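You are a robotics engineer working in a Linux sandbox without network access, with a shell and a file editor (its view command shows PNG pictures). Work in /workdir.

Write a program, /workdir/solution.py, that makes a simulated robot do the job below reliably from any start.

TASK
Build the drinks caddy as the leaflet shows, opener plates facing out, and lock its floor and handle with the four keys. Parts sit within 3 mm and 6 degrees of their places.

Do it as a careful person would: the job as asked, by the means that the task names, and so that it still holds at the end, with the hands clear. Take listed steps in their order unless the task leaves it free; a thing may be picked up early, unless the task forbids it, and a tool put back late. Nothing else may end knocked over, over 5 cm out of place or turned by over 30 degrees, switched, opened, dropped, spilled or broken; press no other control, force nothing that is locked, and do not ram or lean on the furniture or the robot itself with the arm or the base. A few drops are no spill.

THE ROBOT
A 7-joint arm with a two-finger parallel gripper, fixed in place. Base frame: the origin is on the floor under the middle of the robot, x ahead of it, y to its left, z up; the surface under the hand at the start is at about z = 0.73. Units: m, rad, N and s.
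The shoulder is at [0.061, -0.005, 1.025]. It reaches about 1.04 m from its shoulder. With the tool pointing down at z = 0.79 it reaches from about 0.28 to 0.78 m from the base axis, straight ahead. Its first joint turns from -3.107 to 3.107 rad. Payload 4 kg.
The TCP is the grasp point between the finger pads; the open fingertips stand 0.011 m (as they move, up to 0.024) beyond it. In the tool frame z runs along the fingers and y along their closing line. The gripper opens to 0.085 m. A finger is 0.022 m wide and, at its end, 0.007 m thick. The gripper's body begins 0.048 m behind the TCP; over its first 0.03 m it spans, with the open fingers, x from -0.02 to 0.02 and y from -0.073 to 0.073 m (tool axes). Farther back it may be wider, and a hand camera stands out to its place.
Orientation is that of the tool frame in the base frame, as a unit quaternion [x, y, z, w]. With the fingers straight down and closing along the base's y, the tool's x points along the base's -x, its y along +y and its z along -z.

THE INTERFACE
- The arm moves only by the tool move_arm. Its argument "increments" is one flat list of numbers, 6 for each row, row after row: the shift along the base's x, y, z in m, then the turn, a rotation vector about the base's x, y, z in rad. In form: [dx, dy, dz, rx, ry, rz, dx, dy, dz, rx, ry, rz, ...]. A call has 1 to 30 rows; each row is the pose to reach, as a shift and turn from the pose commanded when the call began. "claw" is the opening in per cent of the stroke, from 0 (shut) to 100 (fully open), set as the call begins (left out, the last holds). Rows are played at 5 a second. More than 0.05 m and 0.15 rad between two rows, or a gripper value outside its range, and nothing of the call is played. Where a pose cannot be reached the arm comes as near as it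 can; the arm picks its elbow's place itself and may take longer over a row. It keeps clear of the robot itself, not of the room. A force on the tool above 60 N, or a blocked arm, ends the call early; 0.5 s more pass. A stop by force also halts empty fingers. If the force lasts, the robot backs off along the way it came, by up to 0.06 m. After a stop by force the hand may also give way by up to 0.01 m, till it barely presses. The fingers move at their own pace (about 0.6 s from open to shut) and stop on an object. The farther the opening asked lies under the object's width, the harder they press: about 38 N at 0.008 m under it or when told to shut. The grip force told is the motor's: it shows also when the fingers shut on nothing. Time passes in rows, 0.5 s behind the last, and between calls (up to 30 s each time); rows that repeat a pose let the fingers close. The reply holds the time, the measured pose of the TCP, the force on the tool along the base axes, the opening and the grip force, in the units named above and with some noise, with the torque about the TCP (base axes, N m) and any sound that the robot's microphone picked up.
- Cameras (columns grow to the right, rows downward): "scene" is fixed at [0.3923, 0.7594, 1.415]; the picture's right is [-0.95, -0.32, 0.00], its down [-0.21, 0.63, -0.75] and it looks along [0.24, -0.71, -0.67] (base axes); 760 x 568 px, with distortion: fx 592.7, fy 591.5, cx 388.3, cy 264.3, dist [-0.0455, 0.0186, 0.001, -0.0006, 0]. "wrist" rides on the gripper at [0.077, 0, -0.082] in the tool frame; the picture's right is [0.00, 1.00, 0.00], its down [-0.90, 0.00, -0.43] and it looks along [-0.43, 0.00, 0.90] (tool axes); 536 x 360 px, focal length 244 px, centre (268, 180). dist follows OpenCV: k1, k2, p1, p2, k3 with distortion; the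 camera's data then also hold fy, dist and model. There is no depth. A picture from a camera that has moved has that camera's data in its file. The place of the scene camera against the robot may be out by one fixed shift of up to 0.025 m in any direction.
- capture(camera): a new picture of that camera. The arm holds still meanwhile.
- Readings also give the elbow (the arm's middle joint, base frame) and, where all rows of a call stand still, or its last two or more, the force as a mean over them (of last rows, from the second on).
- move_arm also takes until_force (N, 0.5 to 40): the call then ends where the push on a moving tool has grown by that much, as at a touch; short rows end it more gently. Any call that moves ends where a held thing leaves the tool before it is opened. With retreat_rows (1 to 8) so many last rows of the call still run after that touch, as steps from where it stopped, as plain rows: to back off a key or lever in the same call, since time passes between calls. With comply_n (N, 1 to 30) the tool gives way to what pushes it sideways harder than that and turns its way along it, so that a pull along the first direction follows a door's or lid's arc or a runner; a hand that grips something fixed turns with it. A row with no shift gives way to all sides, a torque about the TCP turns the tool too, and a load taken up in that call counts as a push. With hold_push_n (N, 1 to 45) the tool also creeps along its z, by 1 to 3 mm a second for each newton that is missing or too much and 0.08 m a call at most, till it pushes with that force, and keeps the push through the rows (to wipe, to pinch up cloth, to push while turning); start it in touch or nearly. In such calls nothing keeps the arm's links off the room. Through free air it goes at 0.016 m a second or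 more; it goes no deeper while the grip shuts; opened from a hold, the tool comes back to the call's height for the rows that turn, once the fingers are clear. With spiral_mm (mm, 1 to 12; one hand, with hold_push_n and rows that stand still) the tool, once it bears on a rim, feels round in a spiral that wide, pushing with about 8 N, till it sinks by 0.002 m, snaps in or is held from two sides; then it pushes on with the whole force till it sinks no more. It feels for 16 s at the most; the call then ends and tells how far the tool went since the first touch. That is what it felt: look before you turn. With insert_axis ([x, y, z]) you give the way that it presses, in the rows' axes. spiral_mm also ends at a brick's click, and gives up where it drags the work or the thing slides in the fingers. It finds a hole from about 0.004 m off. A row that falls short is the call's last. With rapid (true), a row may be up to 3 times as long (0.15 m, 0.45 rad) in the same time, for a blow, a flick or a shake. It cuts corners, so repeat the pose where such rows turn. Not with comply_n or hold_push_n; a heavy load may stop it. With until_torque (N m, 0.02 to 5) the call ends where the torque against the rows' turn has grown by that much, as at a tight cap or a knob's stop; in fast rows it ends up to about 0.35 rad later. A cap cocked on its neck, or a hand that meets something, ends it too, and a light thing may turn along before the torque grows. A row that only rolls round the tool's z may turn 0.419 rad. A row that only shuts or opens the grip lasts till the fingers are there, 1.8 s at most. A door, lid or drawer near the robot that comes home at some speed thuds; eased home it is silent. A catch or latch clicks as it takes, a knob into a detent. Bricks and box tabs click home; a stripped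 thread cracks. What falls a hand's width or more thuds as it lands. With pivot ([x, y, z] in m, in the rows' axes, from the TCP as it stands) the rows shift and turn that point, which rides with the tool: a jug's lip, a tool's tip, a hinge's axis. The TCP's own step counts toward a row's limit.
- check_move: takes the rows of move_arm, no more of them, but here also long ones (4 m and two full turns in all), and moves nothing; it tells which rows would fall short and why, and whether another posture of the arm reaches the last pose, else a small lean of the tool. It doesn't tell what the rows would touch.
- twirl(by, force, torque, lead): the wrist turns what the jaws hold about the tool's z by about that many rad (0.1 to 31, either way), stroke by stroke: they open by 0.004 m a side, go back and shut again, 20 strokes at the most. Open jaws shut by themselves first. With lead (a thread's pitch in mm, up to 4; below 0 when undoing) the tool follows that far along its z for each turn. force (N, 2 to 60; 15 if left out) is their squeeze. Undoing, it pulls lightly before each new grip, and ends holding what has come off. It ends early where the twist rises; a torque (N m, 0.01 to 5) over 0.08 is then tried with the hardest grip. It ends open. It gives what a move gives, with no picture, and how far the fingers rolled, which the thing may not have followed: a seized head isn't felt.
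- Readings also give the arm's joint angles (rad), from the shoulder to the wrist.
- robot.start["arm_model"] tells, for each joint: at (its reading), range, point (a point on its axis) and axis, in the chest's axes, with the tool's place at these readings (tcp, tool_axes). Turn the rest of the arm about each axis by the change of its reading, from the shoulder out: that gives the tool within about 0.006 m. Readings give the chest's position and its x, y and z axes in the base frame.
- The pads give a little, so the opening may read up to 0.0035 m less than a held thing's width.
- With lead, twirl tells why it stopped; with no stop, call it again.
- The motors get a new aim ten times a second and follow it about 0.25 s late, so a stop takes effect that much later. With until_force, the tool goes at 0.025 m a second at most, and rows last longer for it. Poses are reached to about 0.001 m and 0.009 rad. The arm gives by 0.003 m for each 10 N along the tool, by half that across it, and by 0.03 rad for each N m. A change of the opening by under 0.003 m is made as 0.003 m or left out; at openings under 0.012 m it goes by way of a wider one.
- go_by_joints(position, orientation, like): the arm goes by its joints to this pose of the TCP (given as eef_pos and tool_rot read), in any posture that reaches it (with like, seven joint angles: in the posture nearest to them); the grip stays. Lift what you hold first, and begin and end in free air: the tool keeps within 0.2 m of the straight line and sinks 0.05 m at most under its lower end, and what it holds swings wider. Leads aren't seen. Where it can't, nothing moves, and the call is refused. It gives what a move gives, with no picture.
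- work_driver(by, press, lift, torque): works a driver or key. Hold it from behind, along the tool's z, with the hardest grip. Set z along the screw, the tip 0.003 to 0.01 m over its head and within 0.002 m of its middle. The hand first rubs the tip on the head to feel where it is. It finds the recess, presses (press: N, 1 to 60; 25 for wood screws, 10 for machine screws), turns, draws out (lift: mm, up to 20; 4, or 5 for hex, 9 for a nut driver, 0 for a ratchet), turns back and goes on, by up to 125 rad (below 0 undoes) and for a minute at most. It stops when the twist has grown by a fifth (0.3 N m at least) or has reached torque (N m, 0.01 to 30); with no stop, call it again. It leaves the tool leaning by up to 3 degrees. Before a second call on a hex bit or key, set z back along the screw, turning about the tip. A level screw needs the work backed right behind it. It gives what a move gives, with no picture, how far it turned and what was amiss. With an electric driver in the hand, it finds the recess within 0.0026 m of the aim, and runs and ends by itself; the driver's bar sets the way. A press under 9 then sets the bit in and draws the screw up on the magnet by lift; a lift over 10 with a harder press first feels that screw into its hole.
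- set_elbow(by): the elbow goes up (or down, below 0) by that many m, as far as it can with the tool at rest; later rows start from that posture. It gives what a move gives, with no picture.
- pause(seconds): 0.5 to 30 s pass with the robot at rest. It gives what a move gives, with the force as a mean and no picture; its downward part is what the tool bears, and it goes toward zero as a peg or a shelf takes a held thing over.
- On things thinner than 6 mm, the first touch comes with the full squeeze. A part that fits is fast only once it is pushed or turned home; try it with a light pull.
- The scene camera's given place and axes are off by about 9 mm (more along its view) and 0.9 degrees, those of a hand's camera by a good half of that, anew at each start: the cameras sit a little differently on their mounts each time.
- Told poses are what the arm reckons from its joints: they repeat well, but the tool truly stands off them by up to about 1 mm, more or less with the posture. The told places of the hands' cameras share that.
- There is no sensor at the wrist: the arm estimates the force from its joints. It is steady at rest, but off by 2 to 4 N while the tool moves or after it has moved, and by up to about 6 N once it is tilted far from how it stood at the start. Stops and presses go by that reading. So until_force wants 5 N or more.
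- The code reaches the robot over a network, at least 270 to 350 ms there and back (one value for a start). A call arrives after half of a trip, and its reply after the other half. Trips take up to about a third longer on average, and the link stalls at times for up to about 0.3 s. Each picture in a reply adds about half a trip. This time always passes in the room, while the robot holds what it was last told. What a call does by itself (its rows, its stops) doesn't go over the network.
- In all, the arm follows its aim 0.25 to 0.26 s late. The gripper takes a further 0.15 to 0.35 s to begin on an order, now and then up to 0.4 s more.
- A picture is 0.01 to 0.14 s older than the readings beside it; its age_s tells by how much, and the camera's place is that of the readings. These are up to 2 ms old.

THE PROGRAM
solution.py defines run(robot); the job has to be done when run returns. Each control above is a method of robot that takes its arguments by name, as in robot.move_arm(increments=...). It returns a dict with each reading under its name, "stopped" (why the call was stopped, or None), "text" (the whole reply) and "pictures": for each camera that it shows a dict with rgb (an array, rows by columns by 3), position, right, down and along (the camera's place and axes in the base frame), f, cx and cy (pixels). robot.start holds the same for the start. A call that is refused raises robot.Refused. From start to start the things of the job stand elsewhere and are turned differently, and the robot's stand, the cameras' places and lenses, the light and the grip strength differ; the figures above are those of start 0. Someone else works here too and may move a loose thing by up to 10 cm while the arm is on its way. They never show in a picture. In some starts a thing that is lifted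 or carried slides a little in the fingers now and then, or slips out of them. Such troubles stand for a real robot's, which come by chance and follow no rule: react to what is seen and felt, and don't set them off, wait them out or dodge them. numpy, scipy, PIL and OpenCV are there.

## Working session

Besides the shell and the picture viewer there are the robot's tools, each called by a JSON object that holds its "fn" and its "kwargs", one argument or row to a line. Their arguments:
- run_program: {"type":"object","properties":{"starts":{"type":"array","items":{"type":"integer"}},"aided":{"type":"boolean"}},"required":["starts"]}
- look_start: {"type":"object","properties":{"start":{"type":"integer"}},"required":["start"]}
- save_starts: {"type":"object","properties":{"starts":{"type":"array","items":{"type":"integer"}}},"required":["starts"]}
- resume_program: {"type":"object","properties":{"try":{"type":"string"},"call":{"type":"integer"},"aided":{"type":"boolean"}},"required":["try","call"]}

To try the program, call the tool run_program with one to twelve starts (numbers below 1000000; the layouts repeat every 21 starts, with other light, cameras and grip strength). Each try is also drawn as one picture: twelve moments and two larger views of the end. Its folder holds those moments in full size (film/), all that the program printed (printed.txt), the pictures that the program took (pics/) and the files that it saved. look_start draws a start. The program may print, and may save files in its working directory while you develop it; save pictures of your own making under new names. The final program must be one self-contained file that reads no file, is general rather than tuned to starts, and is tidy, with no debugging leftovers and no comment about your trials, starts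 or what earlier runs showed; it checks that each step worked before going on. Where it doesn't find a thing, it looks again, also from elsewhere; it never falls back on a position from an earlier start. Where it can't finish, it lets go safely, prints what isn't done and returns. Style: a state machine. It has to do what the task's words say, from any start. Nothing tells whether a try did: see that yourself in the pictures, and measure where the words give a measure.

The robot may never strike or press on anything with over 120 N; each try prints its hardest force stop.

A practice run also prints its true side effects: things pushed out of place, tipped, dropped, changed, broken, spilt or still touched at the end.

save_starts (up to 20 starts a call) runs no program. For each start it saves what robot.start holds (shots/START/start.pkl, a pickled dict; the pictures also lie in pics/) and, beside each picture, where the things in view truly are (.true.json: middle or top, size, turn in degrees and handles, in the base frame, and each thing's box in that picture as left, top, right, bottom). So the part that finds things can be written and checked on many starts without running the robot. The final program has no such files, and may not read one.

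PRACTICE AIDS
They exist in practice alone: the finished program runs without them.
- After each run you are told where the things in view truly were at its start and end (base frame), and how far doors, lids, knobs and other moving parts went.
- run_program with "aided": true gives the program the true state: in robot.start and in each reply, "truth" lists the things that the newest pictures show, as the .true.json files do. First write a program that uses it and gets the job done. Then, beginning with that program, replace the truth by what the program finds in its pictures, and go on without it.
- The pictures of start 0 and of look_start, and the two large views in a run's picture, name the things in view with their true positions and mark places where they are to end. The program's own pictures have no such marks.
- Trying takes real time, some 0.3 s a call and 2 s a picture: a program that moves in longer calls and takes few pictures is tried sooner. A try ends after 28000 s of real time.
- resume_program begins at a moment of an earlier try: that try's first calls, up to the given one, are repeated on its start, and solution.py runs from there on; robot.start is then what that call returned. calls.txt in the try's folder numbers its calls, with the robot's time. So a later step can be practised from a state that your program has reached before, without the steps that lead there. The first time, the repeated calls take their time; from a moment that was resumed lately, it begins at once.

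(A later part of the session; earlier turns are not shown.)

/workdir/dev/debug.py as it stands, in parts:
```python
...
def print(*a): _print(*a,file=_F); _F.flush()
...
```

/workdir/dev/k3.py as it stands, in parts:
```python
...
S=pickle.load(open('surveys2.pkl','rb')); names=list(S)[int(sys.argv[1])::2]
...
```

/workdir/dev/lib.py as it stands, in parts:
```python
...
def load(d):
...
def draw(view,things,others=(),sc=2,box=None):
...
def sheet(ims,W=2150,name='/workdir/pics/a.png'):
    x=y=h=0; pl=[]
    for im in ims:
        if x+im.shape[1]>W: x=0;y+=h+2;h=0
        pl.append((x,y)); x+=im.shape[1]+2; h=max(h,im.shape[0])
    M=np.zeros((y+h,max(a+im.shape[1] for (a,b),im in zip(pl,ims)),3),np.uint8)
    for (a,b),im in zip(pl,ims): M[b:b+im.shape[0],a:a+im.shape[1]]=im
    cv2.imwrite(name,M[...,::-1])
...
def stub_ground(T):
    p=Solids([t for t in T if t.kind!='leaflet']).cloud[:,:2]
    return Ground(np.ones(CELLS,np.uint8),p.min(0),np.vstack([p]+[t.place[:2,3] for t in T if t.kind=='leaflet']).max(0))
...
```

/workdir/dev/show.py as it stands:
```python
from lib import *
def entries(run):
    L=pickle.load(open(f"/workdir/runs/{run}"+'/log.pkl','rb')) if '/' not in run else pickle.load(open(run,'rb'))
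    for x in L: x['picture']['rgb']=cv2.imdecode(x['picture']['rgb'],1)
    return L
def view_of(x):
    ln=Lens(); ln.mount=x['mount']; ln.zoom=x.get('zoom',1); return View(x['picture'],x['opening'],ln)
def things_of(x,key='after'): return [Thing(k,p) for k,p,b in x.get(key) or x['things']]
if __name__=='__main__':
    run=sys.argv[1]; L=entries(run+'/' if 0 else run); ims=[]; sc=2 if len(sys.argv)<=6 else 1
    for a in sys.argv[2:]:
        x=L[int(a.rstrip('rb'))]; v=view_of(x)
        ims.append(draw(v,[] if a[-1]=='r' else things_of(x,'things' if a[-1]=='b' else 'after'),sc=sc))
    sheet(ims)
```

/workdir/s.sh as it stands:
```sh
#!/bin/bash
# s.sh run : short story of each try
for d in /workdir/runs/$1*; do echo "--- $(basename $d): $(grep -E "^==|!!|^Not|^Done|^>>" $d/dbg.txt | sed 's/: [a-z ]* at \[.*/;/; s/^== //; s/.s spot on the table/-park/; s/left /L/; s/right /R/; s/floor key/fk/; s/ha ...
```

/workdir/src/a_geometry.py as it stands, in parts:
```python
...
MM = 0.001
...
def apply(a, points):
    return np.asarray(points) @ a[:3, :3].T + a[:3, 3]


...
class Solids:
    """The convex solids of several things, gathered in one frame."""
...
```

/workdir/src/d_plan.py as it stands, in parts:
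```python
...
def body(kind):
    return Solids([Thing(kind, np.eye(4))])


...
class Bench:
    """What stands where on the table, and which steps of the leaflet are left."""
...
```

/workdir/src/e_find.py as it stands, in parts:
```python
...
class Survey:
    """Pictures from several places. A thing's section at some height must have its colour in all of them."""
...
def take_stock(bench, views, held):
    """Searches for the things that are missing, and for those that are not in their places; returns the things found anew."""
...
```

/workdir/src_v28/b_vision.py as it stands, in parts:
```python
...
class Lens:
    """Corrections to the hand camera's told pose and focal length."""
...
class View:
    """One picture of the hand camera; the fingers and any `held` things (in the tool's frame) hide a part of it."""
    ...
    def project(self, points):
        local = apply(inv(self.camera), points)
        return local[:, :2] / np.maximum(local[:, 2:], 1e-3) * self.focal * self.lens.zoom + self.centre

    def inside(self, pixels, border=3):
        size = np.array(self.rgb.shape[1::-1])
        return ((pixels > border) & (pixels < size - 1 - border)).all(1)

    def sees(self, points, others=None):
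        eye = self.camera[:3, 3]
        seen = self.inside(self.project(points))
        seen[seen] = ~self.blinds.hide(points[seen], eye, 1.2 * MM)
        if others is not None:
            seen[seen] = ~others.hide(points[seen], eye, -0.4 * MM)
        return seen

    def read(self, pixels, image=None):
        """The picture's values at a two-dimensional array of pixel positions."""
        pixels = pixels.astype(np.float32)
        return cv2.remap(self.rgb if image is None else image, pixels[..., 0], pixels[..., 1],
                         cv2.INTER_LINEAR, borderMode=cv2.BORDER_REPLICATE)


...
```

```bash
cd /workdir; ./s.sh 031 1500; grep -n "??\|!!\|try key" runs/031_start302/dbg.txt | cut -c1-170 | head -60
```

```text
--- 031_start302: handle-park;  3 key-park; !! lift : key is not in fingers key-park; Lend; Rend; Lfk; Rfk; far side; near side; cross; short; h1; !! lift : arm did not get to its pose (stopped in row 3: held thing Lthe tool; commanded pose is now measured one) h1; handle; Lhk; !! carry : arm did not get to its pose (stopped in row 4: held thing Lthe tool; commanded pose is now measured one)  2 key-park; Lhk; !! retry Lhk does not go in  2 hm; Rhk; Done: caddy is built and locked. 
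34:      try key block 0.97 [0.47 0.17 0.73] [0. 0. 1.]
35:      try key block 0.76 [0.47 0.19 0.73] [0. 0. 1.]
36:      try key 0.85 [0.52 0.45 0.73] [0. 0. 1.]
37:      try key 0.84 [0.51 0.03 0.73] [0. 0. 1.]
38:      try key 0.56 [ 0.53 -0.01  0.74] [0. 1. 0.]
39:      try key 0.54 [0.5  0.05 0.74] [0. 1. 0.]
40:      try key 0.12 [0.22 0.08 0.74] [-1.  0.  0.]
41:      try key 0.25 [0.26 0.03 0.74] [-1.  0.  0.]
42:      try key 0.56 [0.52 0.02 0.77] [ 0.  0. -1.]
43:      try key 0.59 [0.52 0.45 0.77] [ 0.  0. -1.]
44:      try key 0.84 [0.51 0.03 0.73] [0. 0. 1.]
45:      try key 0.85 [ 0.69 -0.    0.73] [0. 0. 1.]
46:      try key 0.56 [ 0.53 -0.01  0.74] [0. 1. 0.]
47:      try key 0.54 [0.5  0.05 0.74] [0. 1. 0.]
48:      try key 0.12 [0.22 0.08 0.74] [-1.  0.  0.]
49:      try key 0.25 [0.26 0.03 0.74] [-1.  0.  0.]
50:      try key 0.56 [0.52 0.02 0.77] [ 0.  0. -1.]
51:      try key 0.55 [0.69 0.   0.77] [ 0.  0. -1.]
52:      try key 0.84 [0.51 0.03 0.73] [0. 0. 1.]
53:      try key 0.82 [0.58 0.   0.73] [0. 0. 1.]
54:      try key 0.56 [ 0.53 -0.01  0.74] [0. 1. 0.]
55:      try key 0.54 [0.5  0.05 0.74] [0. 1. 0.]
56:      try key 0.12 [0.22 0.08 0.74] [-1.  0.  0.]
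57:      try key 0.25 [0.26 0.03 0.74] [-1.  0.  0.]
58:      try key 0.56 [0.52 0.02 0.77] [ 0.  0. -1.]
59:      try key 0.46 [ 0.58 -0.    0.77] [ 0.  0. -1.]
60:      try key 0.82 [0.58 0.   0.73] [0. 0. 1.]
61:      try key 0.47 [ 0.77 -0.39  0.73] [0. 0. 1.]
62:      try key 0.36 [ 0.59 -0.03  0.74] [0. 1. 0.]
63:      try key 0.34 [0.56 0.03 0.74] [0. 1. 0.]
64:      try key 0.12 [0.22 0.08 0.74] [-1.  0.  0.]
65:      try key 0.25 [0.26 0.03 0.74] [-1.  0.  0.]
66:      try key 0.46 [ 0.58 -0.    0.77] [ 0.  0. -1.]
67:      try key 0.37 [0.25 0.03 0.77] [ 0.  0. -1.]
175:!! trouble in lift : the key is not in the fingers
185:    ?? tusk key is 87 mm off the model: [0.579, 0.0, 0.751] yaw 106.0 tilt 0
188:    ?? tusk key is 87 mm off the model: [0.579, 0.0, 0.751] yaw 106.0 tilt 0
192:    ?? tusk key is 87 mm off the model: [0.579, 0.0, 0.751] yaw 106.0 tilt 0
195:    ?? tusk key is 87 mm off the model: [0.579, 0.0, 0.751] yaw 106.0 tilt 0
199:    ?? tusk key is 87 mm off the model: [0.579, 0.0, 0.751] yaw 106.0 tilt 0
202:    ?? tusk key is 87 mm off the model: [0.579, 0.0, 0.751] yaw 106.0 tilt 0
205:      try key 0.84 [0.58 0.   0.73] [0. 0. 1.]
206:      try key 0.49 [ 0.77 -0.39  0.73] [0. 0. 1.]
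207:      try key 0.41 [ 0.61 -0.01  0.74] [0. 1. 0.]
208:      try key 0.35 [0.55 0.02 0.74] [0. 1. 0.]
209:      try key 0.44 [0.23 0.08 0.74] [-1.  0.  0.]
210:      try key 0.2 [0.97 0.6  0.74] [-1.  0.  0.]
211:      try key 0.56 [0.58 0.   0.77] [ 0.  0. -1.]
212:      try key 0.41 [ 0.77 -0.38  0.77] [ 0.  0. -1.]
219:      try key 0.88 [0.58 0.   0.73] [0. 0. 1.]
220:      try key 0.46 [ 0.77 -0.39  0.73] [0. 0. 1.]
221:      try key 0.37 [0.61 0.01 0.74] [0. 1. 0.]
222:      try key 0.48 [ 0.55 -0.01  0.74] [0. 1. 0.]
223:      try key 0.22 [0.2  0.1  0.74] [-1.  0.  0.]
224:      try key 0.12 [ 0.31 -0.05  0.74] [-1.  0.  0.]
225:      try key 0.62 [ 0.58 -0.    0.77] [ 0.  0. -1.]
226:      try key 0.37 [ 0.77 -0.38  0.77] [ 0.  0. -1.]
657:!! trouble in lift : the arm did not get to its pose (stopped in row 3: the held thing left the tool; the commanded pose is now the measured one)
854:!! trouble in carry : the arm did not get to its pose (stopped in row 4: the held thing left the tool; the commanded pose is now the measured one)
864:    ?? tusk key lies at [0.524, 0.465, 0.736] yaw 71.0 tilt 90
```

```bash
cd /workdir; cat dev/lib.py | head -60; cat dev/k6.py; cat runs/030_start302/pics/654_wrist.json; ls runs/030_start302/pics | grep png | sed 's/_wrist.png//' | tail -80 | tr '\n' ' '; grep -n "capture" runs/030_start302/calls.txt | tail -80 | awk '{print $2}' | tr '\n' ' '
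```

```text
import glob,pickle,time,sys
for f in sorted(glob.glob('/workdir/src/*.py')): exec(compile(open(f).read(),f,'exec'))
np.set_printoptions(precision=2,suppress=True,linewidth=200)
TABLE_TOP = Thing("table", on_table(0.6, 0, 0), Shape().solid(2, rectangle(-600, 600, -1200, 1200), -90, 0, 3000))
def survey_logs():
    out={}
    for d in glob.glob('/workdir/runs/00[678]_start*')+glob.glob('/workdir/runs/*_svy*'):
        out[int(d.split('start')[1])]=d
    return dict(sorted(out.items()))
def load(d):
    L=pickle.load(open(d+'/log.pkl','rb'))
    T={}
    for x in L:
        for t in x.get('truth') or []:
            if 'yaw' in t and 'size' in t: T[(t['name'],tuple(t['centre']))]=t
    things=[]
    for t in T.values():
        k=t['name'].replace('caddy ','').replace('tusk ','').replace('end rack','rack').replace('board rack','rack')
        if k not in SHAPES: continue
        p=on_table(*t['centre'][:2],t['yaw']*DEG); p[2,3]=t['foot_top_z'][0]
        if t['name']=='end rack': p=p@spin(z=180)
        if k=='leaflet': p=p@spin(z=90)@shift(-96.5)
        things.append(Thing(k,p))
    ln=Lens(); V=[View(x['pictures']['wrist'],x['gripper_width']*1000,ln) for x in L[1:] if 'wrist' in x['pictures']]
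    return V,things
def draw(view,things,others=(),sc=2,box=None):
    im=cv2.resize(view.rgb,None,fx=sc,fy=sc,interpolation=cv2.INTER_CUBIC).clip(0,255); im=((im/255)**0.8*255).astype(np.uint8)
    for t in things:
        g=Samples(view,[t],Solids([o for o in list(things)+list(others) if o is not t and o.kind!='hand']),3)
        if not g.count: continue
        ok=g.match(np.zeros(g.count),0.8)[1]>0.2
        for u,o in zip(g.pixels,ok): cv2.circle(im,tuple(np.rint(((u+0.5)*sc-0.5)*16).astype(int).tolist()),14,(0,255,0) if o else (255,0,255),-1,cv2.LINE_AA,4)
    if box: im=im[box[1]*sc:box[3]*sc,box[0]*sc:box[2]*sc]
    return im
def sheet(ims,W=2150,name='/workdir/pics/a.png'):
    x=y=h=0; pl=[]
    for im in ims:
        if x+im.shape[1]>W: x=0;y+=h+2;h=0
        pl.append((x,y)); x+=im.shape[1]+2; h=max(h,im.shape[0])
    M=np.zeros((y+h,max(a+im.shape[1] for (a,b),im in zip(pl,ims)),3),np.uint8)
    for (a,b),im in zip(pl,ims): M[b:b+im.shape[0],a:a+im.shape[1]]=im
    cv2.imwrite(name,M[...,::-1])
def _kind(n): return n.replace('caddy ','').replace('tusk ','').replace('end rack','rack').replace('board rack','rack')
def _tplace(t):
    k=_kind(t['name']); p=on_table(*t['centre'][:2],t['yaw']*DEG); p[2,3]=t['foot_top_z'][0]
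    if t['name']=='end rack': p=p@spin(z=180)
    if k=='leaflet': p=p@spin(z=90)@shift(-96.5)
    return p
def cache_surveys():
    out={}
    for f in sorted(glob.glob('/workdir/runs/0*/log.pkl')):
        d=f.split('/')[-2]; st=int(d.split('start')[1])
        try: L=pickle.load(open(f,'rb'))
        except Exception: continue
        if len(L)<9 or 'picture' not in L[0] or L[7].get('state')!='survey': continue
        T={}
        for x in L[:9]:
            for t in x.get('truth') or []:
                if 'yaw' in t and 'size' in t: T[(t['name'],tuple(t['centre']))]=t
        if not T: continue
from show import *
def stock(run,a,b,gone=None,show=True):
    L=entries(run); x=L[a]; ln=Lens(); ln.mount=x['mount']; ln.zoom=x['zoom']
    V=[View(e['picture'],e['opening'],ln) for e in L[a:b+1]]
    B=Bench(); B.things=things_of(x,'things'); B.built=[t for t,e in zip(B.things,x['things']) if e[2]]; B.ground=stub_ground(B.things)
    t0=time.time()
    try: new=take_stock(B,V,[])
    except Trouble as t: print('TROUBLE',t); new=[]
    print(run,[(t.kind,t.place[:3,3].round(3).tolist(),nearest_rest(t)[0],round(lean(t,nearest_rest(t)[0]))) for t in new],f'{time.time()-t0:.0f}s')
    return B,V,new
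if __name__=='__main__':
    ims=[]
    for a in sys.argv[1:]:
        r,i,j=a.split(':'); B,V,new=stock(r,int(i),int(j))
        if new:
            c=Solids(new[:1]).cloud
            for v in sorted(V,key=lambda v:-v.sees(c).sum())[:3]:
                u=v.project(c).mean(0); x0,y0=int(np.clip(u[0]-120,0,296)),int(np.clip(u[1]-100,0,160))
                ims.append(draw(v,new,B.others(*new),box=(x0,y0,x0+240,y0+200)))
    if ims: sheet(ims,W=1460)
{"position": [0.6187, 0.4504, 1.1501], "right": [-0.0006, -1.0, -0.0021], "down": [-1.0, 0.0006, 0.0025], "along": [-0.0025, 0.0021, -1.0], "f": 244.1, "cx": 268.0, "cy": 180.0, "age_s": 0.093}404 411 413 415 420 425 429 440 444 453 455 457 461 464 471 479 484 496 498 500 502 505 508 511 513 516 518 520 523 526 529 531 534 536 539 542 545 547 549 552 554 556 559 561 563 565 567 570 572 576 578 581 584 586 588 590 593 596 598 601 604 608 610 612 614 617 619 622 626 628 630 633 635 638 641 643 647 649 651 654 736.5 748.7 750.3 752.2 760.4 768.7 777.3 799.0 809.4 828.3 830.1 831.9 837.4 840.3 856.5 877.5 886.8 903.0 905.4 908.6 911.1 915.5 920.2 927.8 930.4 933.4 936.4 938.6 943.7 947.5 961.9 965.2 969.2 972.0 975.5 981.0 996.8 999.2 1002.6 1006.2 1009.2 1011.3 1028.8 1031.4 1034.4 1037.4 1039.6 1043.3 1046.1 1067.9 1070.5 1075.2 1080.7 1083.0 1085.9 1109.6 1113.7 1119.4 1121.7 1125.5 1130.3 1157.0 1160.1 1163.1 1166.2 1170.3 1172.9 1176.7 1207.5 1210.0 1213.0 1218.3 1220.5 1225.8 1261.9 1264.2 1270.1 1272.4 1276.2 1280.1 
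```

```bash
cd /workdir/dev; cat show.py; cat > k8.py <<'E'
from show import *
import json
def pics(run,a,b,ln,opening=30):
    V=[]
    for f in sorted(glob.glob(f'/workdir/runs/{run}/pics/*_wrist.png')):
        n=int(f.split('/')[-1][:3])
        if a<=n<=b:
            d=json.load(open(f[:-4]+'.json')); d['rgb']=cv2.imread(f)[...,::-1]; V.append(View(d,opening,ln))
    return V
def case302():
    L=entries('031_start302'); x=L[-1]; ln=Lens(); ln.mount=x['mount']; ln.zoom=x['zoom']
    B=Bench(); T=things_of(x,'things'); built=[t for t,e in zip(T,x['things']) if e[2]]
    gone=min([t for t in built if t.kind=='key' and t.place[2,3]>0.85],key=lambda t:t.place[1,3])
    B.things=[t for t in T if t is not gone]; B.built=[t for t in built if t is not gone]; B.ground=stub_ground(B.things)
    return B,ln
if __name__=='__main__':
    B,ln=case302(); V=pics('030_start302',498,int(sys.argv[1]),ln)
    try: print([(t.kind,t.place) for t in take_stock(B,V,[])])
    except Trouble as t: print('TROUBLE',t)
    ims=[]
    for v in V[:12]:
        u=v.project(np.array([[0.694,-0.011,0.736]]))[0]
        if v.inside(u[None])[0]:
            x0,y0=int(np.clip(u[0]-50,0,436)),int(np.clip(u[1]-50,0,260)); ims.append(draw(v,[],sc=3,box=(x0,y0,x0+100,y0+100)))
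    sheet(ims,W=1220)
E
OMP_NUM_THREADS=1 python k8.py 511
```

```text
from lib import *
def entries(run):
    L=pickle.load(open(f"/workdir/runs/{run}"+'/log.pkl','rb')) if '/' not in run else pickle.load(open(run,'rb'))
    for x in L: x['picture']['rgb']=cv2.imdecode(x['picture']['rgb'],1)
    return L
def view_of(x):
    ln=Lens(); ln.mount=x['mount']; ln.zoom=x.get('zoom',1); return View(x['picture'],x['opening'],ln)
def things_of(x,key='after'): return [Thing(k,p) for k,p,b in x.get(key) or x['things']]
if __name__=='__main__':
    run=sys.argv[1]; L=entries(run+'/' if 0 else run); ims=[]; sc=2 if len(sys.argv)<=6 else 1
    for a in sys.argv[2:]:
        x=L[int(a.rstrip('rb'))]; v=view_of(x)
        ims.append(draw(v,[] if a[-1]=='r' else things_of(x,'things' if a[-1]=='b' else 'after'),sc=sc))
    sheet(ims)
      try key 0.39 [0.2  0.01 0.73] [0. 0. 1.]
      try key 0.32 [0.2  0.12 0.73] [0. 0. 1.]
      try key 0.47 [ 0.75 -0.42  0.74] [0. 1. 0.]
      try key 0.33 [ 0.78 -0.37  0.74] [0. 1. 0.]
      try key 0.63 [ 0.79 -0.43  0.74] [-1.  0.  0.]
      try key 0.51 [ 0.79 -0.37  0.74] [-1.  0.  0.]
      try key 0.02 [0.2  0.   0.77] [ 0.  0. -1.]
[('key', array([[ 0.  , -1.  ,  0.06,  0.79],
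       [ 0.  ,  0.06,  1.  , -0.43],
       [-1.  , -0.  ,  0.  ,  0.74],
       [ 0.  ,  0.  ,  0.  ,  1.  ]]))]
```

View /workdir/pics/a.png

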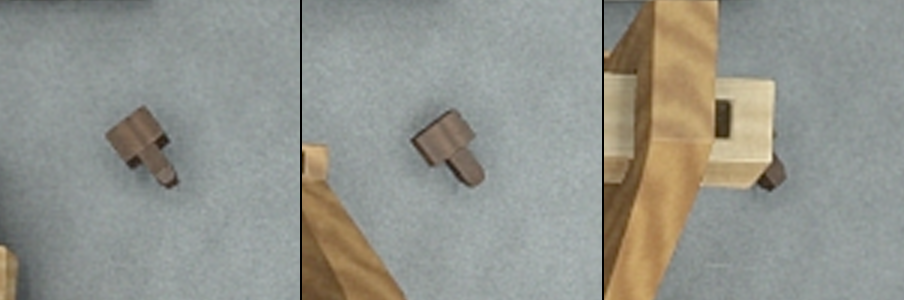

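```bash
cd /workdir; ./s.sh 029_start201 2500;  ./s.sh 029_start204 2500; grep -n "== side's spot" runs/029_start20[14]/dbg.txt | cut -c1-200
```

```text
--- 029_start201: handle-park;  2 key-park; floor's site; Lend; Rend; Lfk; Rfk; far side; !! DROPPED side !! carry : arm did not get to its pose (dropped)  3 key-park; !! leave : key is not where it was  5 key-park; side-park; !! carry : arm did not get to its pose (None) side-park; !! approach : side is not where it was  5 key-park;  2 side-park; far side; near side; !! DROPPED side !! carry : arm did not get to its pose (dropped) near side; cross; short; h1; >> practice over 
--- 029_start204:  2 key-park; floor's site; Lend; Rend; Lfk; Rfk; far side; near side; !! DROPPED side !! carry : arm did not get to its pose (dropped) !! list_things : side is not to be seen  2 side-park; !! approach : side is not where it was  2 !! list_things : side is not to be seen >> stuck: side is not to be seen 
runs/029_start201/dbg.txt:942:== side's spot on the table: side at [0.565, 0.241, 0.733] merit -10.0 grip [-16.12  47.41  36.  ] z [ 0.94 -0.34 -0.  ]
runs/029_start201/dbg.txt:1006:== side's spot on the table: side at [0.422, 0.325, 0.805] merit 7.8 grip [  0.   -56.65  53.65] z [ 0.    0.71 -0.71]
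runs/029_start201/dbg.txt:1367:== side's spot on the table: side at [0.452, 0.409, 0.734] merit 8.3 grip [-16.46  50.52  36.  ] z [ 0.71 -0.71 -0.  ]
runs/029_start201/dbg.txt:1402:== side's spot on the table: side at [0.432, 0.426, 0.805] merit 8.5 grip [  0.   -56.65  53.65] z [ 0.    0.71 -0.71]
runs/029_start204/dbg.txt:549:== side's spot on the table: side at [0.323, 0.589, 0.734] merit 6.7 grip [16.76 49.48 36.  ] z [-0.82 -0.57 -0.  ]
runs/029_start204/dbg.txt:584:== side's spot on the table: side at [0.441, 0.65, 0.805] merit 8.4 grip [-0.   56.65 53.65] z [ 0.   -0.71 -0.71]
```

```bash
cd /workdir; f() { sed -n "$2p" runs/$1/dbg.txt | tr -s ' ' | sed 's/\[ /[/g; s/ \]/]/g; s/ -\?0\. / 0 /g; s/ -\?0\. / 0 /g; s/ R\[[^]]*\]//; s/ el[0-9.]* q\[[^]]*\]//; s/ T\[[^]]*\]//; s/ move / m/' | cut -c1-150; }; f 029_start204 566,600; echo; f 029_start201 985,1020
```

```text
 [264] picture 64
 slid? 0.6 0.77 [-0.48 0.13 1.22 -0.07 0.09 0.01]
 refit_hold side x1 score 0.77 n273 off [-0.48 0.13 1.22 -0.07 0.09 0.01]
 [265] 532s m2 [0.25 -0.41 -38.76 0.07 0.01 -0.03] -> [0.409, 0.6268, 0.8865] F[-2.2, -2.8, -0.7] w72.1 
 park
 ?? caddy side is 83 mm off the model: [0.405, 0.643, 0.836] yaw -77.0 tilt 90
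 [266] picture 65
 slid? 0.77 0.77 [0.04 0.02 0.02 0 0.06 -0.01]
 refit_hold side x1 score 0.77 n273 off [0.04 0.02 0.02 0 0.06 -0.01]
 [267] 534s m1 [0. -0.05 0.23 0 0 0.] -> [0.4088, 0.6269, 0.8869] F[-1.7, -2.4, -0.5] w72.1 
 [268] 539s m30 [0. 0 -41.8 0 0 0.] u7 -> [0.4093, 0.6265, 0.8555] F[-1.8, -2.2, 2.1] w72.1 stopped in row 21: the force on the tool changed by as muc
 [269] 540s m1 [0. 0 0 0 0 0.] c95 -> [0.4092, 0.6265, 0.8554] F[-1.8, -2.2, 1.0] w80.7 
 leave
 [270] 542s m4 [0. 0 40. 0 0 0.] -> [0.409, 0.6266, 0.8957] F[-2.8, -3.0, -2.1] w80.7 
 ?? caddy side lies at [0.405, 0.643, 0.805] yaw -77.0 tilt 90
 [271] picture 66
 refit side x1 score 0.72 n255 off [0.37 -0.34 0.17 0 0 0.5]
 choose
== side's spot on the table: side at [0.441, 0.65, 0.805] merit 8.4 grip [-0. 56.65 53.65] z [0. -0.71 -0.71]
 [272] 544s m1 [0. 0 0 0 0 0.] c23 -> [0.4089, 0.6266, 0.8957] F[-2.8, -3.1, -2.1] w20.5 
 [273] 548s m16 [-20.76 11.09 6.09 -57.11 -92.19 64.4] -> [0.3883, 0.6377, 0.9023] F[0.7, -1.3, -3.6] w20.5 
 ?? caddy side lies at [0.303, 0.628, 0.004] yaw -59.0 tilt 90
 [274] picture 67
!! trouble in approach : the side is not where it was
 recover
 search
 [275] 551s m4 [-0.94 -0.71 142.57 0.31 0.01 -0.21] -> [0.3871, 0.6362, 1.0442] F[0.5, -2.3, -5.2] w20.5 
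 [276] 552s m1 [0. 0 0 0 0 0.] c35 -> [0.3871, 0.6364, 1.0444] F[0.9, -3.1, -4.8] w30.5 
 [277] 558s m19 [237.81 -806.72 0.06 -2.64 19.45 -13.12] -> [0.6255, -0.1691, 1.0441] F[-0.5, -0.3, -2.7] w30.0 
 [278] 559s m1 [-0.1 -0.27 0.09 -0.01 0.01 0.03] -> [0.6245, -0.1699, 1.0442] F[-0.6, -0.1, -2.6] w30.5 
 ?? caddy side lies at [0.303, 0.628, 0.004] yaw -59.0 tilt 90
 [279] picture 68
 [280] 562s m4 [-179.8 -0.03 0.22 -0.01 0.01 0.03] -> [0.4449, -0.1702, 1.0449] F[1.3, -0.6, -3.1] w30.0 
 ?? caddy side lies at [0.303, 0.628, 0.004] yaw -59.0 tilt 90
 [281] picture 69

 [413] 834s m6 [155.46 56.4 0.02 0.05 -0.09 -0.22] -> [0.4363, 0.3943, 1.0445] F[-0.5, 0.7, 1.9] w72.1 
 list_things
 stock [('side', 1, [0.408, 0.429, 0.999])]
 reseat
 set_down
 [414] 838s m15 [17.36 -90.05 0 30.78 -36.51 75.29] -> [0.4534, 0.3037, 1.0445] F[-0.5, -1.5, -1.0] w72.1 
 ?? caddy side is 83 mm off the model: [0.457, 0.325, 0.997] yaw -99.0 tilt 90
 ?? tusk key lies at [0.496, 0.381, 0.751] yaw -97.0 tilt 180
 [415] picture 103
 slid? 0.46 0.93 [2.47 -0.08 0.99 0.04 4.29 -0.3]
 refit_hold side x1 score 0.93 n260 off [2.47 -0.08 0.99 0.04 4.29 -0.3]
 [416] 842s m6 [-0.27 -2.04 -158.58 -4.18 0.67 -0.26] -> [0.453, 0.3017, 0.8856] F[-1.5, -2.5, -1.0] w72.1 
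 [417] 847s m30 [0. 0 -41.8 0 0 0.] u7 -> [0.4537, 0.3021, 0.8535] F[-0.1, -1.5, 1.1] w72.1 stopped in row 20: the force on the tool changed by as muc
 [418] 849s m1 [0. 0 0 0 0 0.] c95 -> [0.4536, 0.3021, 0.8534] F[-0.2, -1.6, 0.3] w80.8 
 leave
 [419] 850s m4 [0. 0 40. 0 0 0.] -> [0.4534, 0.3017, 0.8935] F[-1.7, -1.8, 0.1] w80.8 
 ?? caddy side lies at [0.457, 0.32, 0.805] yaw -99.0 tilt 90
 ?? tusk key lies at [0.496, 0.381, 0.751] yaw -97.0 tilt 180
 [420] picture 104
 refit side x1 score 0.99 n202 off [-1.95 -0.56 -1.2 0 -0.02 0.85]
 choose
== side's spot on the table: side at [0.422, 0.325, 0.805] merit 7.8 grip [0. -56.65 53.65] z [0. 0.71 -0.71]
 [421] 853s m1 [0. 0 0 0 0 0.] c23 -> [0.4535, 0.3015, 0.8931] F[-1.6, -1.7, 0.1] w19.6 
 [422] 862s m17 [21.2 14.57 8.15 -68.59 97.14 -57.6] -> [0.4746, 0.3169, 0.9013] F[0.2, -3.5, -4.3] w19.6 
 ?? caddy side lies at [0.415, 0.411, 0.734] yaw -28.0 tilt 90
 ?? tusk key lies at [0.493, 0.423, 0.736] yaw -80.0 tilt 90
 ?? tusk key lies at [0.489, 0.472, 0.736] yaw -34.0 tilt 90
 [423] picture 105
!! trouble in approach : the side is not where it was
 recover
 search
 [424] 864s m3 [58.83 -9.73 -4.29 5.88 -8.53 -9.72] -> [0.5339, 0.3073, 0.8974] F[-0.6, -2.3, -3.6] w19.6 
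 [425] 865s m1 [0. 0 0 0 0 0.] c35 -> [0.534, 0.307, 0.8973] F[-1.0, -3.0, -3.7] w29.6 
 [426] 868s m12 [122.99 -395.9 302.62 -11.52 -67.15 8.9] -> [0.6559, -0.0885, 1.1999] F[0.2, 1.9, 1.6] w29.6 
 [427] 870s m3 [-64.49 -75.38 -59.12 -7.48 -3.06 -9.99] -> [0.5915, -0.1642, 1.1405] F[1.3, 1.4, 3.1] w29.6 
 [428] 871s m1 [-3.99 13.88 -10.81 2.69 3.19 -3.2] -> [0.5878, -0.1509, 1.1301] F[0.4, 0.4, 4.1] w29.6 
```

```bash
cd /workdir/dev; cat k3.py; cat > k9.py <<'E'
from show import *
import os
rows={}
for d in sorted(glob.glob('/workdir/runs/028_start*'))+sorted(glob.glob('/workdir/runs/029_start*')):
    run=os.path.basename(d); L=entries(run); i=next((k for k,x in enumerate(L) if x['state']=='approach'),None)
    if i is None: continue
    x=L[i]; ln=Lens(); ln.mount=x['mount']; ln.zoom=x['zoom']; V=[View(e['picture'],e['opening'],ln) for e in L[:8]]; T=things_of(x,'things'); S=Survey(V,T)
    o=run[-3:]
    for kind in ('rack','key block','floor','end','side','cross divider','short divider','handle'):
        vals=[]
        for t in [t for t in T if t.kind==kind]:
            c=body(kind).cloud; lo,hi=c.min(0),c.max(0)
            if kind in('rack','key block','floor','handle'): P=np.mgrid[lo[0]*.5:hi[0]*.5:12j,lo[1]*.8:hi[1]*.8:12j,hi[2]:hi[2]:1j].reshape(3,-1).T
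            else: P=np.mgrid[-(4+5*(kind=='end'))*MM:(4+5*(kind=='end'))*MM:2j,lo[1]*.7:hi[1]*.7:12j,0.026:min(hi[2],0.1)-0.004:8j].reshape(3,-1).T
            P=apply(t.place,P); so=Solids(T)
            vals+= [v.read(v.project(P)[None],tone)[0][v.sees(P,so)] for v,tone in zip(V,S.tones)]
        vals=np.vstack(vals); q=np.percentile(vals,(20,80),axis=0)
        o+=f" | {kind[:5]} "+' '.join(f'{a*100:.0f}:{b*100:.0f}' for a,b in q.T)
    print(o)
E
OMP_NUM_THREADS=1 python k9.py
```

```text
from lib import *
import lib
lib.print=lambda *a:None
S=pickle.load(open('surveys2.pkl','rb')); names=list(S)[int(sys.argv[1])::2]
for d in names:
    s=S[d]; ln=Lens(); ln.mount,ln.zoom=s['mount'],s['zoom']
    V=[view_of(p,o,ln) for p,o in s['pics']]; T=[Thing(*t) for t in s['things']]
    sv=Survey(V,T[:1]); known=[t for t in T if t.kind in('floor','leaflet')]; o=d[4:]; t0=time.time()
    for k in range(2):
        g=sv.find_rack(known)
        if not g: o+=' NONE'; break
        f=fit_on_table(V,g,known); e=min(apart(g[0].place,t.place) for t in T if t.kind=='end')
        o+=f' | {f.score:.2f} n{f.count} {e[0]:.0f}mm {e[1]:.0f}d {g[2].kind[:5]}'+(' BAD' if max(e)>4 else ''); known+=g
    print(o,f'{time.time()-t0:.0f}s',flush=True)Traceback (most recent call last):
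  File "/workdir/dev/k9.py", line 17, in <module>
    vals=np.vstack(vals); q=np.percentile(vals,(20,80),axis=0)
                            ~~~~~~~~~~~~~^^^^^^^^^^^^^^^^^^^^^
    return _quantile_unchecked(
        a, q, axis, out, overwrite_input, method, keepdims, weights)
    return _ureduce(a,
                    func=_quantile_ureduce_func,
    ...<5 lines>...
                    overwrite_input=overwrite_input,
                    method=method)
    r = func(a, **kwargs)
    result = _quantile(arr,
                       quantiles=q,
    ...<2 lines>...
                       out=out,
                       weights=wgt)
    slices_having_nans = np.isnan(arr[-1, ...])
                                  ~~~^^^^^^^^^
IndexError: index -1 is out of bounds for axis 0 with size 0
```

```bash
cd /workdir/dev; sed -i 's/vals=np.vstack(vals); q=/vals=np.vstack(vals+[np.zeros((1,3))]); q=/; s/for kind in (.rack.,.key block.,/for kind in ("rack",/' k9.py; OMP_NUM_THREADS=1 python k9.py
```

```text
146 | rack 24:31 -3:2 -66:-37 | floor 41:53 -17:-14 32:44 | end 75:87 -20:-13 -112:-45 | side 65:80 -21:-11 -111:-67 | cross 34:78 12:35 -158:-40 | short 0:0 0:0 0:0 | handl 31:36 -14:-12 41:49
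149 | rack 23:34 -0:3 -70:-37 | floor 36:51 -20:-14 28:42 | end 76:86 -17:-12 -89:-46 | side 60:93 -20:-11 -95:-21 | cross 30:71 10:36 -129:-38 | short 64:78 -18:-11 -71:-47 | handl 24:35 -17:-12 36:47
150 | rack 23:30 -3:3 -80:-32 | floor 49:60 -14:-11 30:46 | end 78:93 -20:-12 -104:-58 | side 53:117 -40:-9 -124:-21 | cross 30:80 4:31 -168:-50 | short 46:91 -33:-9 -95:-20 | handl 36:41 -11:-9 42:54
151 | rack 25:31 -3:2 -72:-37 | floor 40:53 -17:-13 27:41 | end 78:89 -19:-13 -85:-58 | side 61:79 -23:-12 -93:-32 | cross 62:86 17:39 -160:-128 | short 39:63 -17:-11 -52:-3 | handl 28:34 -15:-12 38:47
152 | rack 25:37 -4:2 -66:-36 | floor 30:45 -21:-16 29:38 | end 77:90 -18:-10 -71:-34 | side 67:81 -19:-12 -83:-6 | cross 41:82 13:27 -155:-52 | short 46:78 -15:-10 -47:16 | handl 18:27 -16:-11 38:42
153 | rack 28:37 -2:2 -77:-45 | floor 47:59 -16:-13 27:41 | end 69:90 -20:-14 -67:9 | side 47:65 -19:-11 -66:34 | cross 59:80 13:37 -151:-102 | short 24:78 -18:-9 -33:48 | handl 35:41 -13:-11 32:44
154 | rack 26:32 -2:2 -86:-46 | floor 45:58 -17:-14 26:40 | end 73:85 -18:-14 -104:-45 | side 55:100 -33:-12 -117:-21 | cross 36:71 9:23 -137:-65 | short 53:70 -16:-9 -68:-44 | handl 32:39 -14:-12 36:48
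155 | rack 23:29 -0:2 -57:-29 | floor 47:56 -15:-12 33:44 | end 84:93 -18:-14 -89:-51 | side 56:75 -16:-10 -86:-16 | cross 33:48 13:24 -67:-40 | short 33:51 -9:-7 -57:20 | handl 34:39 -12:-11 43:53
156 | rack 25:30 -1:2 -61:-28 | floor 46:58 -15:-13 31:47 | end 80:94 -20:-15 -96:-52 | side 67:88 -26:-14 -102:-41 | cross 39:86 12:25 -162:-57 | short 43:67 -18:-11 -77:-24 | handl 33:39 -13:-11 44:54
157 | rack 26:35 -1:2 -56:-27 | floor 27:39 -20:-17 30:40 | end 77:87 -17:-12 -89:-48 | side 60:79 -18:-13 -93:-30 | cross 38:73 15:35 -149:-66 | short 22:67 -14:-9 -53:-4 | handl 19:25 -16:-15 35:43
200 | rack 23:31 -2:1 -68:-32 | floor 36:50 -21:-15 30:39 | end 75:85 -16:-12 -95:-64 | side 67:82 -19:-13 -95:-49 | cross 46:87 15:37 -163:-98 | short 42:60 -14:-9 -74:-36 | handl 23:31 -18:-15 41:46
201 | rack 24:40 -4:3 -57:-19 | floor 51:62 -16:-13 35:53 | end 82:94 -22:-13 -80:-37 | side 67:105 -28:-13 -83:15 | cross 32:87 9:35 -152:-34 | short 46:93 -20:-8 -52:27 | handl 37:42 -13:-10 41:54
202 | rack 25:31 -2:3 -50:-17 | floor 29:50 -17:-12 28:43 | end 71:92 -19:-9 -85:-47 | side 68:86 -21:-12 -101:-56 | cross 58:87 22:41 -172:-138 | short 51:67 -15:-9 -80:-52 | handl 19:34 -12:-10 36:49
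203 | rack 24:32 -3:2 -77:-34 | floor 25:39 -18:-14 26:37 | end 78:90 -20:-13 -90:-55 | side 54:77 -23:-12 -96:-33 | cross 41:83 7:27 -162:-63 | short 26:61 -17:-6 -80:-9 | handl 13:19 -12:-8 34:41
204 | rack 26:33 -3:1 -46:-19 | floor 15:48 -18:-12 18:39 | end 69:86 -16:-9 -81:-37 | side 65:78 -19:-11 -81:-28 | cross 66:78 24:36 -158:-130 | short 45:63 -14:-11 -58:-10 | handl 7:29 -16:-3 32:42
205 | rack 23:28 -0:2 -64:-33 | floor 45:56 -15:-12 30:43 | end 73:89 -18:-11 -92:-50 | side 62:84 -19:-11 -101:-11 | cross 30:74 7:35 -121:-37 | short 59:75 -17:-9 -72:-47 | handl 34:40 -13:-10 39:48
```

```bash
cd /workdir/dev; python - <<'E'
s=open('k9.py').read()
s=s.replace('''for kind in ("rack",'floor','end','side','cross divider','short divider','handle')''',"for kind in ('rack','key block','key')").replace("if kind in('rack','key block','floor','handle')","if kind in('rack','key block','floor','handle','key')").replace("hi[2]:hi[2]:1j","hi[2]+0.0005:hi[2]:1j")
open('k9.py','w').write(s)
E
OMP_NUM_THREADS=1 python k9.py; cat lastpics.py; for r in 200 203 205 202; do grep -n "DROPPED\|picture\|trouble" ../runs/029_start$r/dbg.txt | grep -A16 DROPPED | tail -17 | sed 's/.*picture /p/; s/.*!! //' | tr '\n' ' '; echo; done
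```

```text
146 | rack 24:31 -3:2 -66:-36 | key b 30:36 -3:1 -30:-11 | key 33:41 5:9 -47:-23
149 | rack 23:35 -0:3 -70:-37 | key b 29:35 -3:-0 -25:2 | key 35:45 6:9 -46:-16
150 | rack 23:30 -3:3 -80:-33 | key b 30:36 -3:1 -32:-10 | key 35:42 5:9 -48:-24
151 | rack 25:31 -3:2 -73:-37 | key b 31:36 -3:0 -38:-12 | key 35:46 6:9 -46:-26
152 | rack 25:37 -4:2 -67:-36 | key b 30:35 -4:-1 -32:-12 | key 36:44 5:8 -43:-22
153 | rack 28:37 -2:1 -77:-45 | key b 29:37 -4:-1 -12:9 | key 35:50 5:7 -42:-9
154 | rack 26:32 -2:2 -87:-46 | key b 32:37 -3:-0 -28:-8 | key 38:43 7:8 -38:-22
155 | rack 23:29 -0:2 -57:-29 | key b 31:36 -2:0 -26:-7 | key 34:43 7:9 -44:-21
156 | rack 25:31 -1:2 -62:-28 | key b 32:36 -3:-0 -31:-10 | key 36:43 6:8 -40:-20
157 | rack 26:36 -1:2 -56:-27 | key b 28:34 -3:-1 -25:-8 | key 33:40 6:8 -33:-17
200 | rack 23:31 -2:1 -68:-32 | key b 30:36 -3:-0 -29:-11 | key 36:44 6:8 -40:-25
201 | rack 24:41 -4:3 -57:-20 | key b 31:36 -3:1 -22:1 | key 37:44 4:9 -43:-20
202 | rack 24:31 -2:3 -51:-17 | key b 30:34 -4:-0 -29:0 | key 34:43 5:9 -45:-14
203 | rack 24:33 -3:2 -77:-35 | key b 30:36 -5:-1 -30:-13 | key 38:49 4:8 -56:-35
204 | rack 26:33 -3:1 -46:-19 | key b 29:34 -3:-0 -34:-2 | key 36:43 5:8 -50:-18
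205 | rack 23:28 -0:2 -65:-33 | key b 32:36 -3:-0 -31:-10 | key 35:42 7:9 -37:-21
from show import *
ims=[]
for a in sys.argv[1:]:
    r,kind=a.split(':')[:2]; L=entries(r); n=a.split(':')[2:] 
    L=L[int(n[0]):int(n[1])+1] if n else L[-13:]
    best=[]
    for x in L:
        T=[t for t in x['truth'] or [] if kind in t['name'] and 'yaw' in t and not any(np.linalg.norm(p[:2,3]-t['centre'][:2])<0.012 and k.endswith(kind) for k,p,b in L[0]['things'])]
        if T:
            v=view_of(x); u=v.project(np.array([T[0]['centre']]))[0]; best.append((np.linalg.norm(u-(268,120)),u,v,T[0]))
    print(a,best and {k:best[0][3][k] for k in('centre','yaw','tilt','foot_top_z')})
    for _,u,v,t in sorted(best,key=lambda b:b[0])[:2]:
        x0,y0=int(np.clip(u[0]-120,0,296)),int(np.clip(u[1]-100,0,160)); ims.append(draw(v,[],box=(x0,y0,x0+240,y0+200)))
sheet(ims,W=1940)
DROPPED cross divider trouble in carry : the arm did not get to its pose (dropped) p80 p81 p82 p83 p84 p85 trouble in list_things : the cross divider is not to be seen p86 p87 p88 p89 p90 p91 p92 trouble in list_things : the cross divider is not to be seen 
DROPPED side trouble in carry : the arm did not get to its pose (dropped) p32 p33 p34 p35 p36 p37 trouble in list_things : the side is not to be seen p38 p39 p40 p41 p42 p43 p44 trouble in list_things : the side is not to be seen 
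DROPPED end trouble in carry : the arm did not get to its pose (dropped) p32 p33 p34 p35 p36 p37 trouble in list_things : the end is not to be seen p38 p39 p40 p41 p42 p43 p44 trouble in list_things : the end is not to be seen 
DROPPED end trouble in carry : the arm did not get to its pose (dropped) p19 p20 p21 p22 p23 p24 p25 p26 trouble in choose : there is no way to bring the left end to its place p27 p28 p29 p30 p31 p32 
```

```bash
cd /workdir/dev; OMP_NUM_THREADS=1 python lastpics.py "029_start200:cross divider:80:85" "029_start203:side:32:37" "029_start205:end:32:37" "029_start202:end:19:26"
```

```text
029_start200:cross divider:80:85 {'centre': [0.53, 0.461, 0.78], 'yaw': -122.0, 'tilt': 0, 'foot_top_z': [0.756, 0.804]}
029_start203:side:32:37 {'centre': [0.539, 0.452, 0.792], 'yaw': -75.0, 'tilt': 0, 'foot_top_z': [0.756, 0.828]}
029_start205:end:32:37 {'centre': [0.543, -0.006, 0.763], 'yaw': -75.0, 'tilt': 90, 'foot_top_z': [0.754, 0.772]}
029_start202:end:19:26 {'centre': [0.58, 0.193, 0.836], 'yaw': 94.0, 'tilt': 0, 'foot_top_z': [0.73, 0.942]}
```

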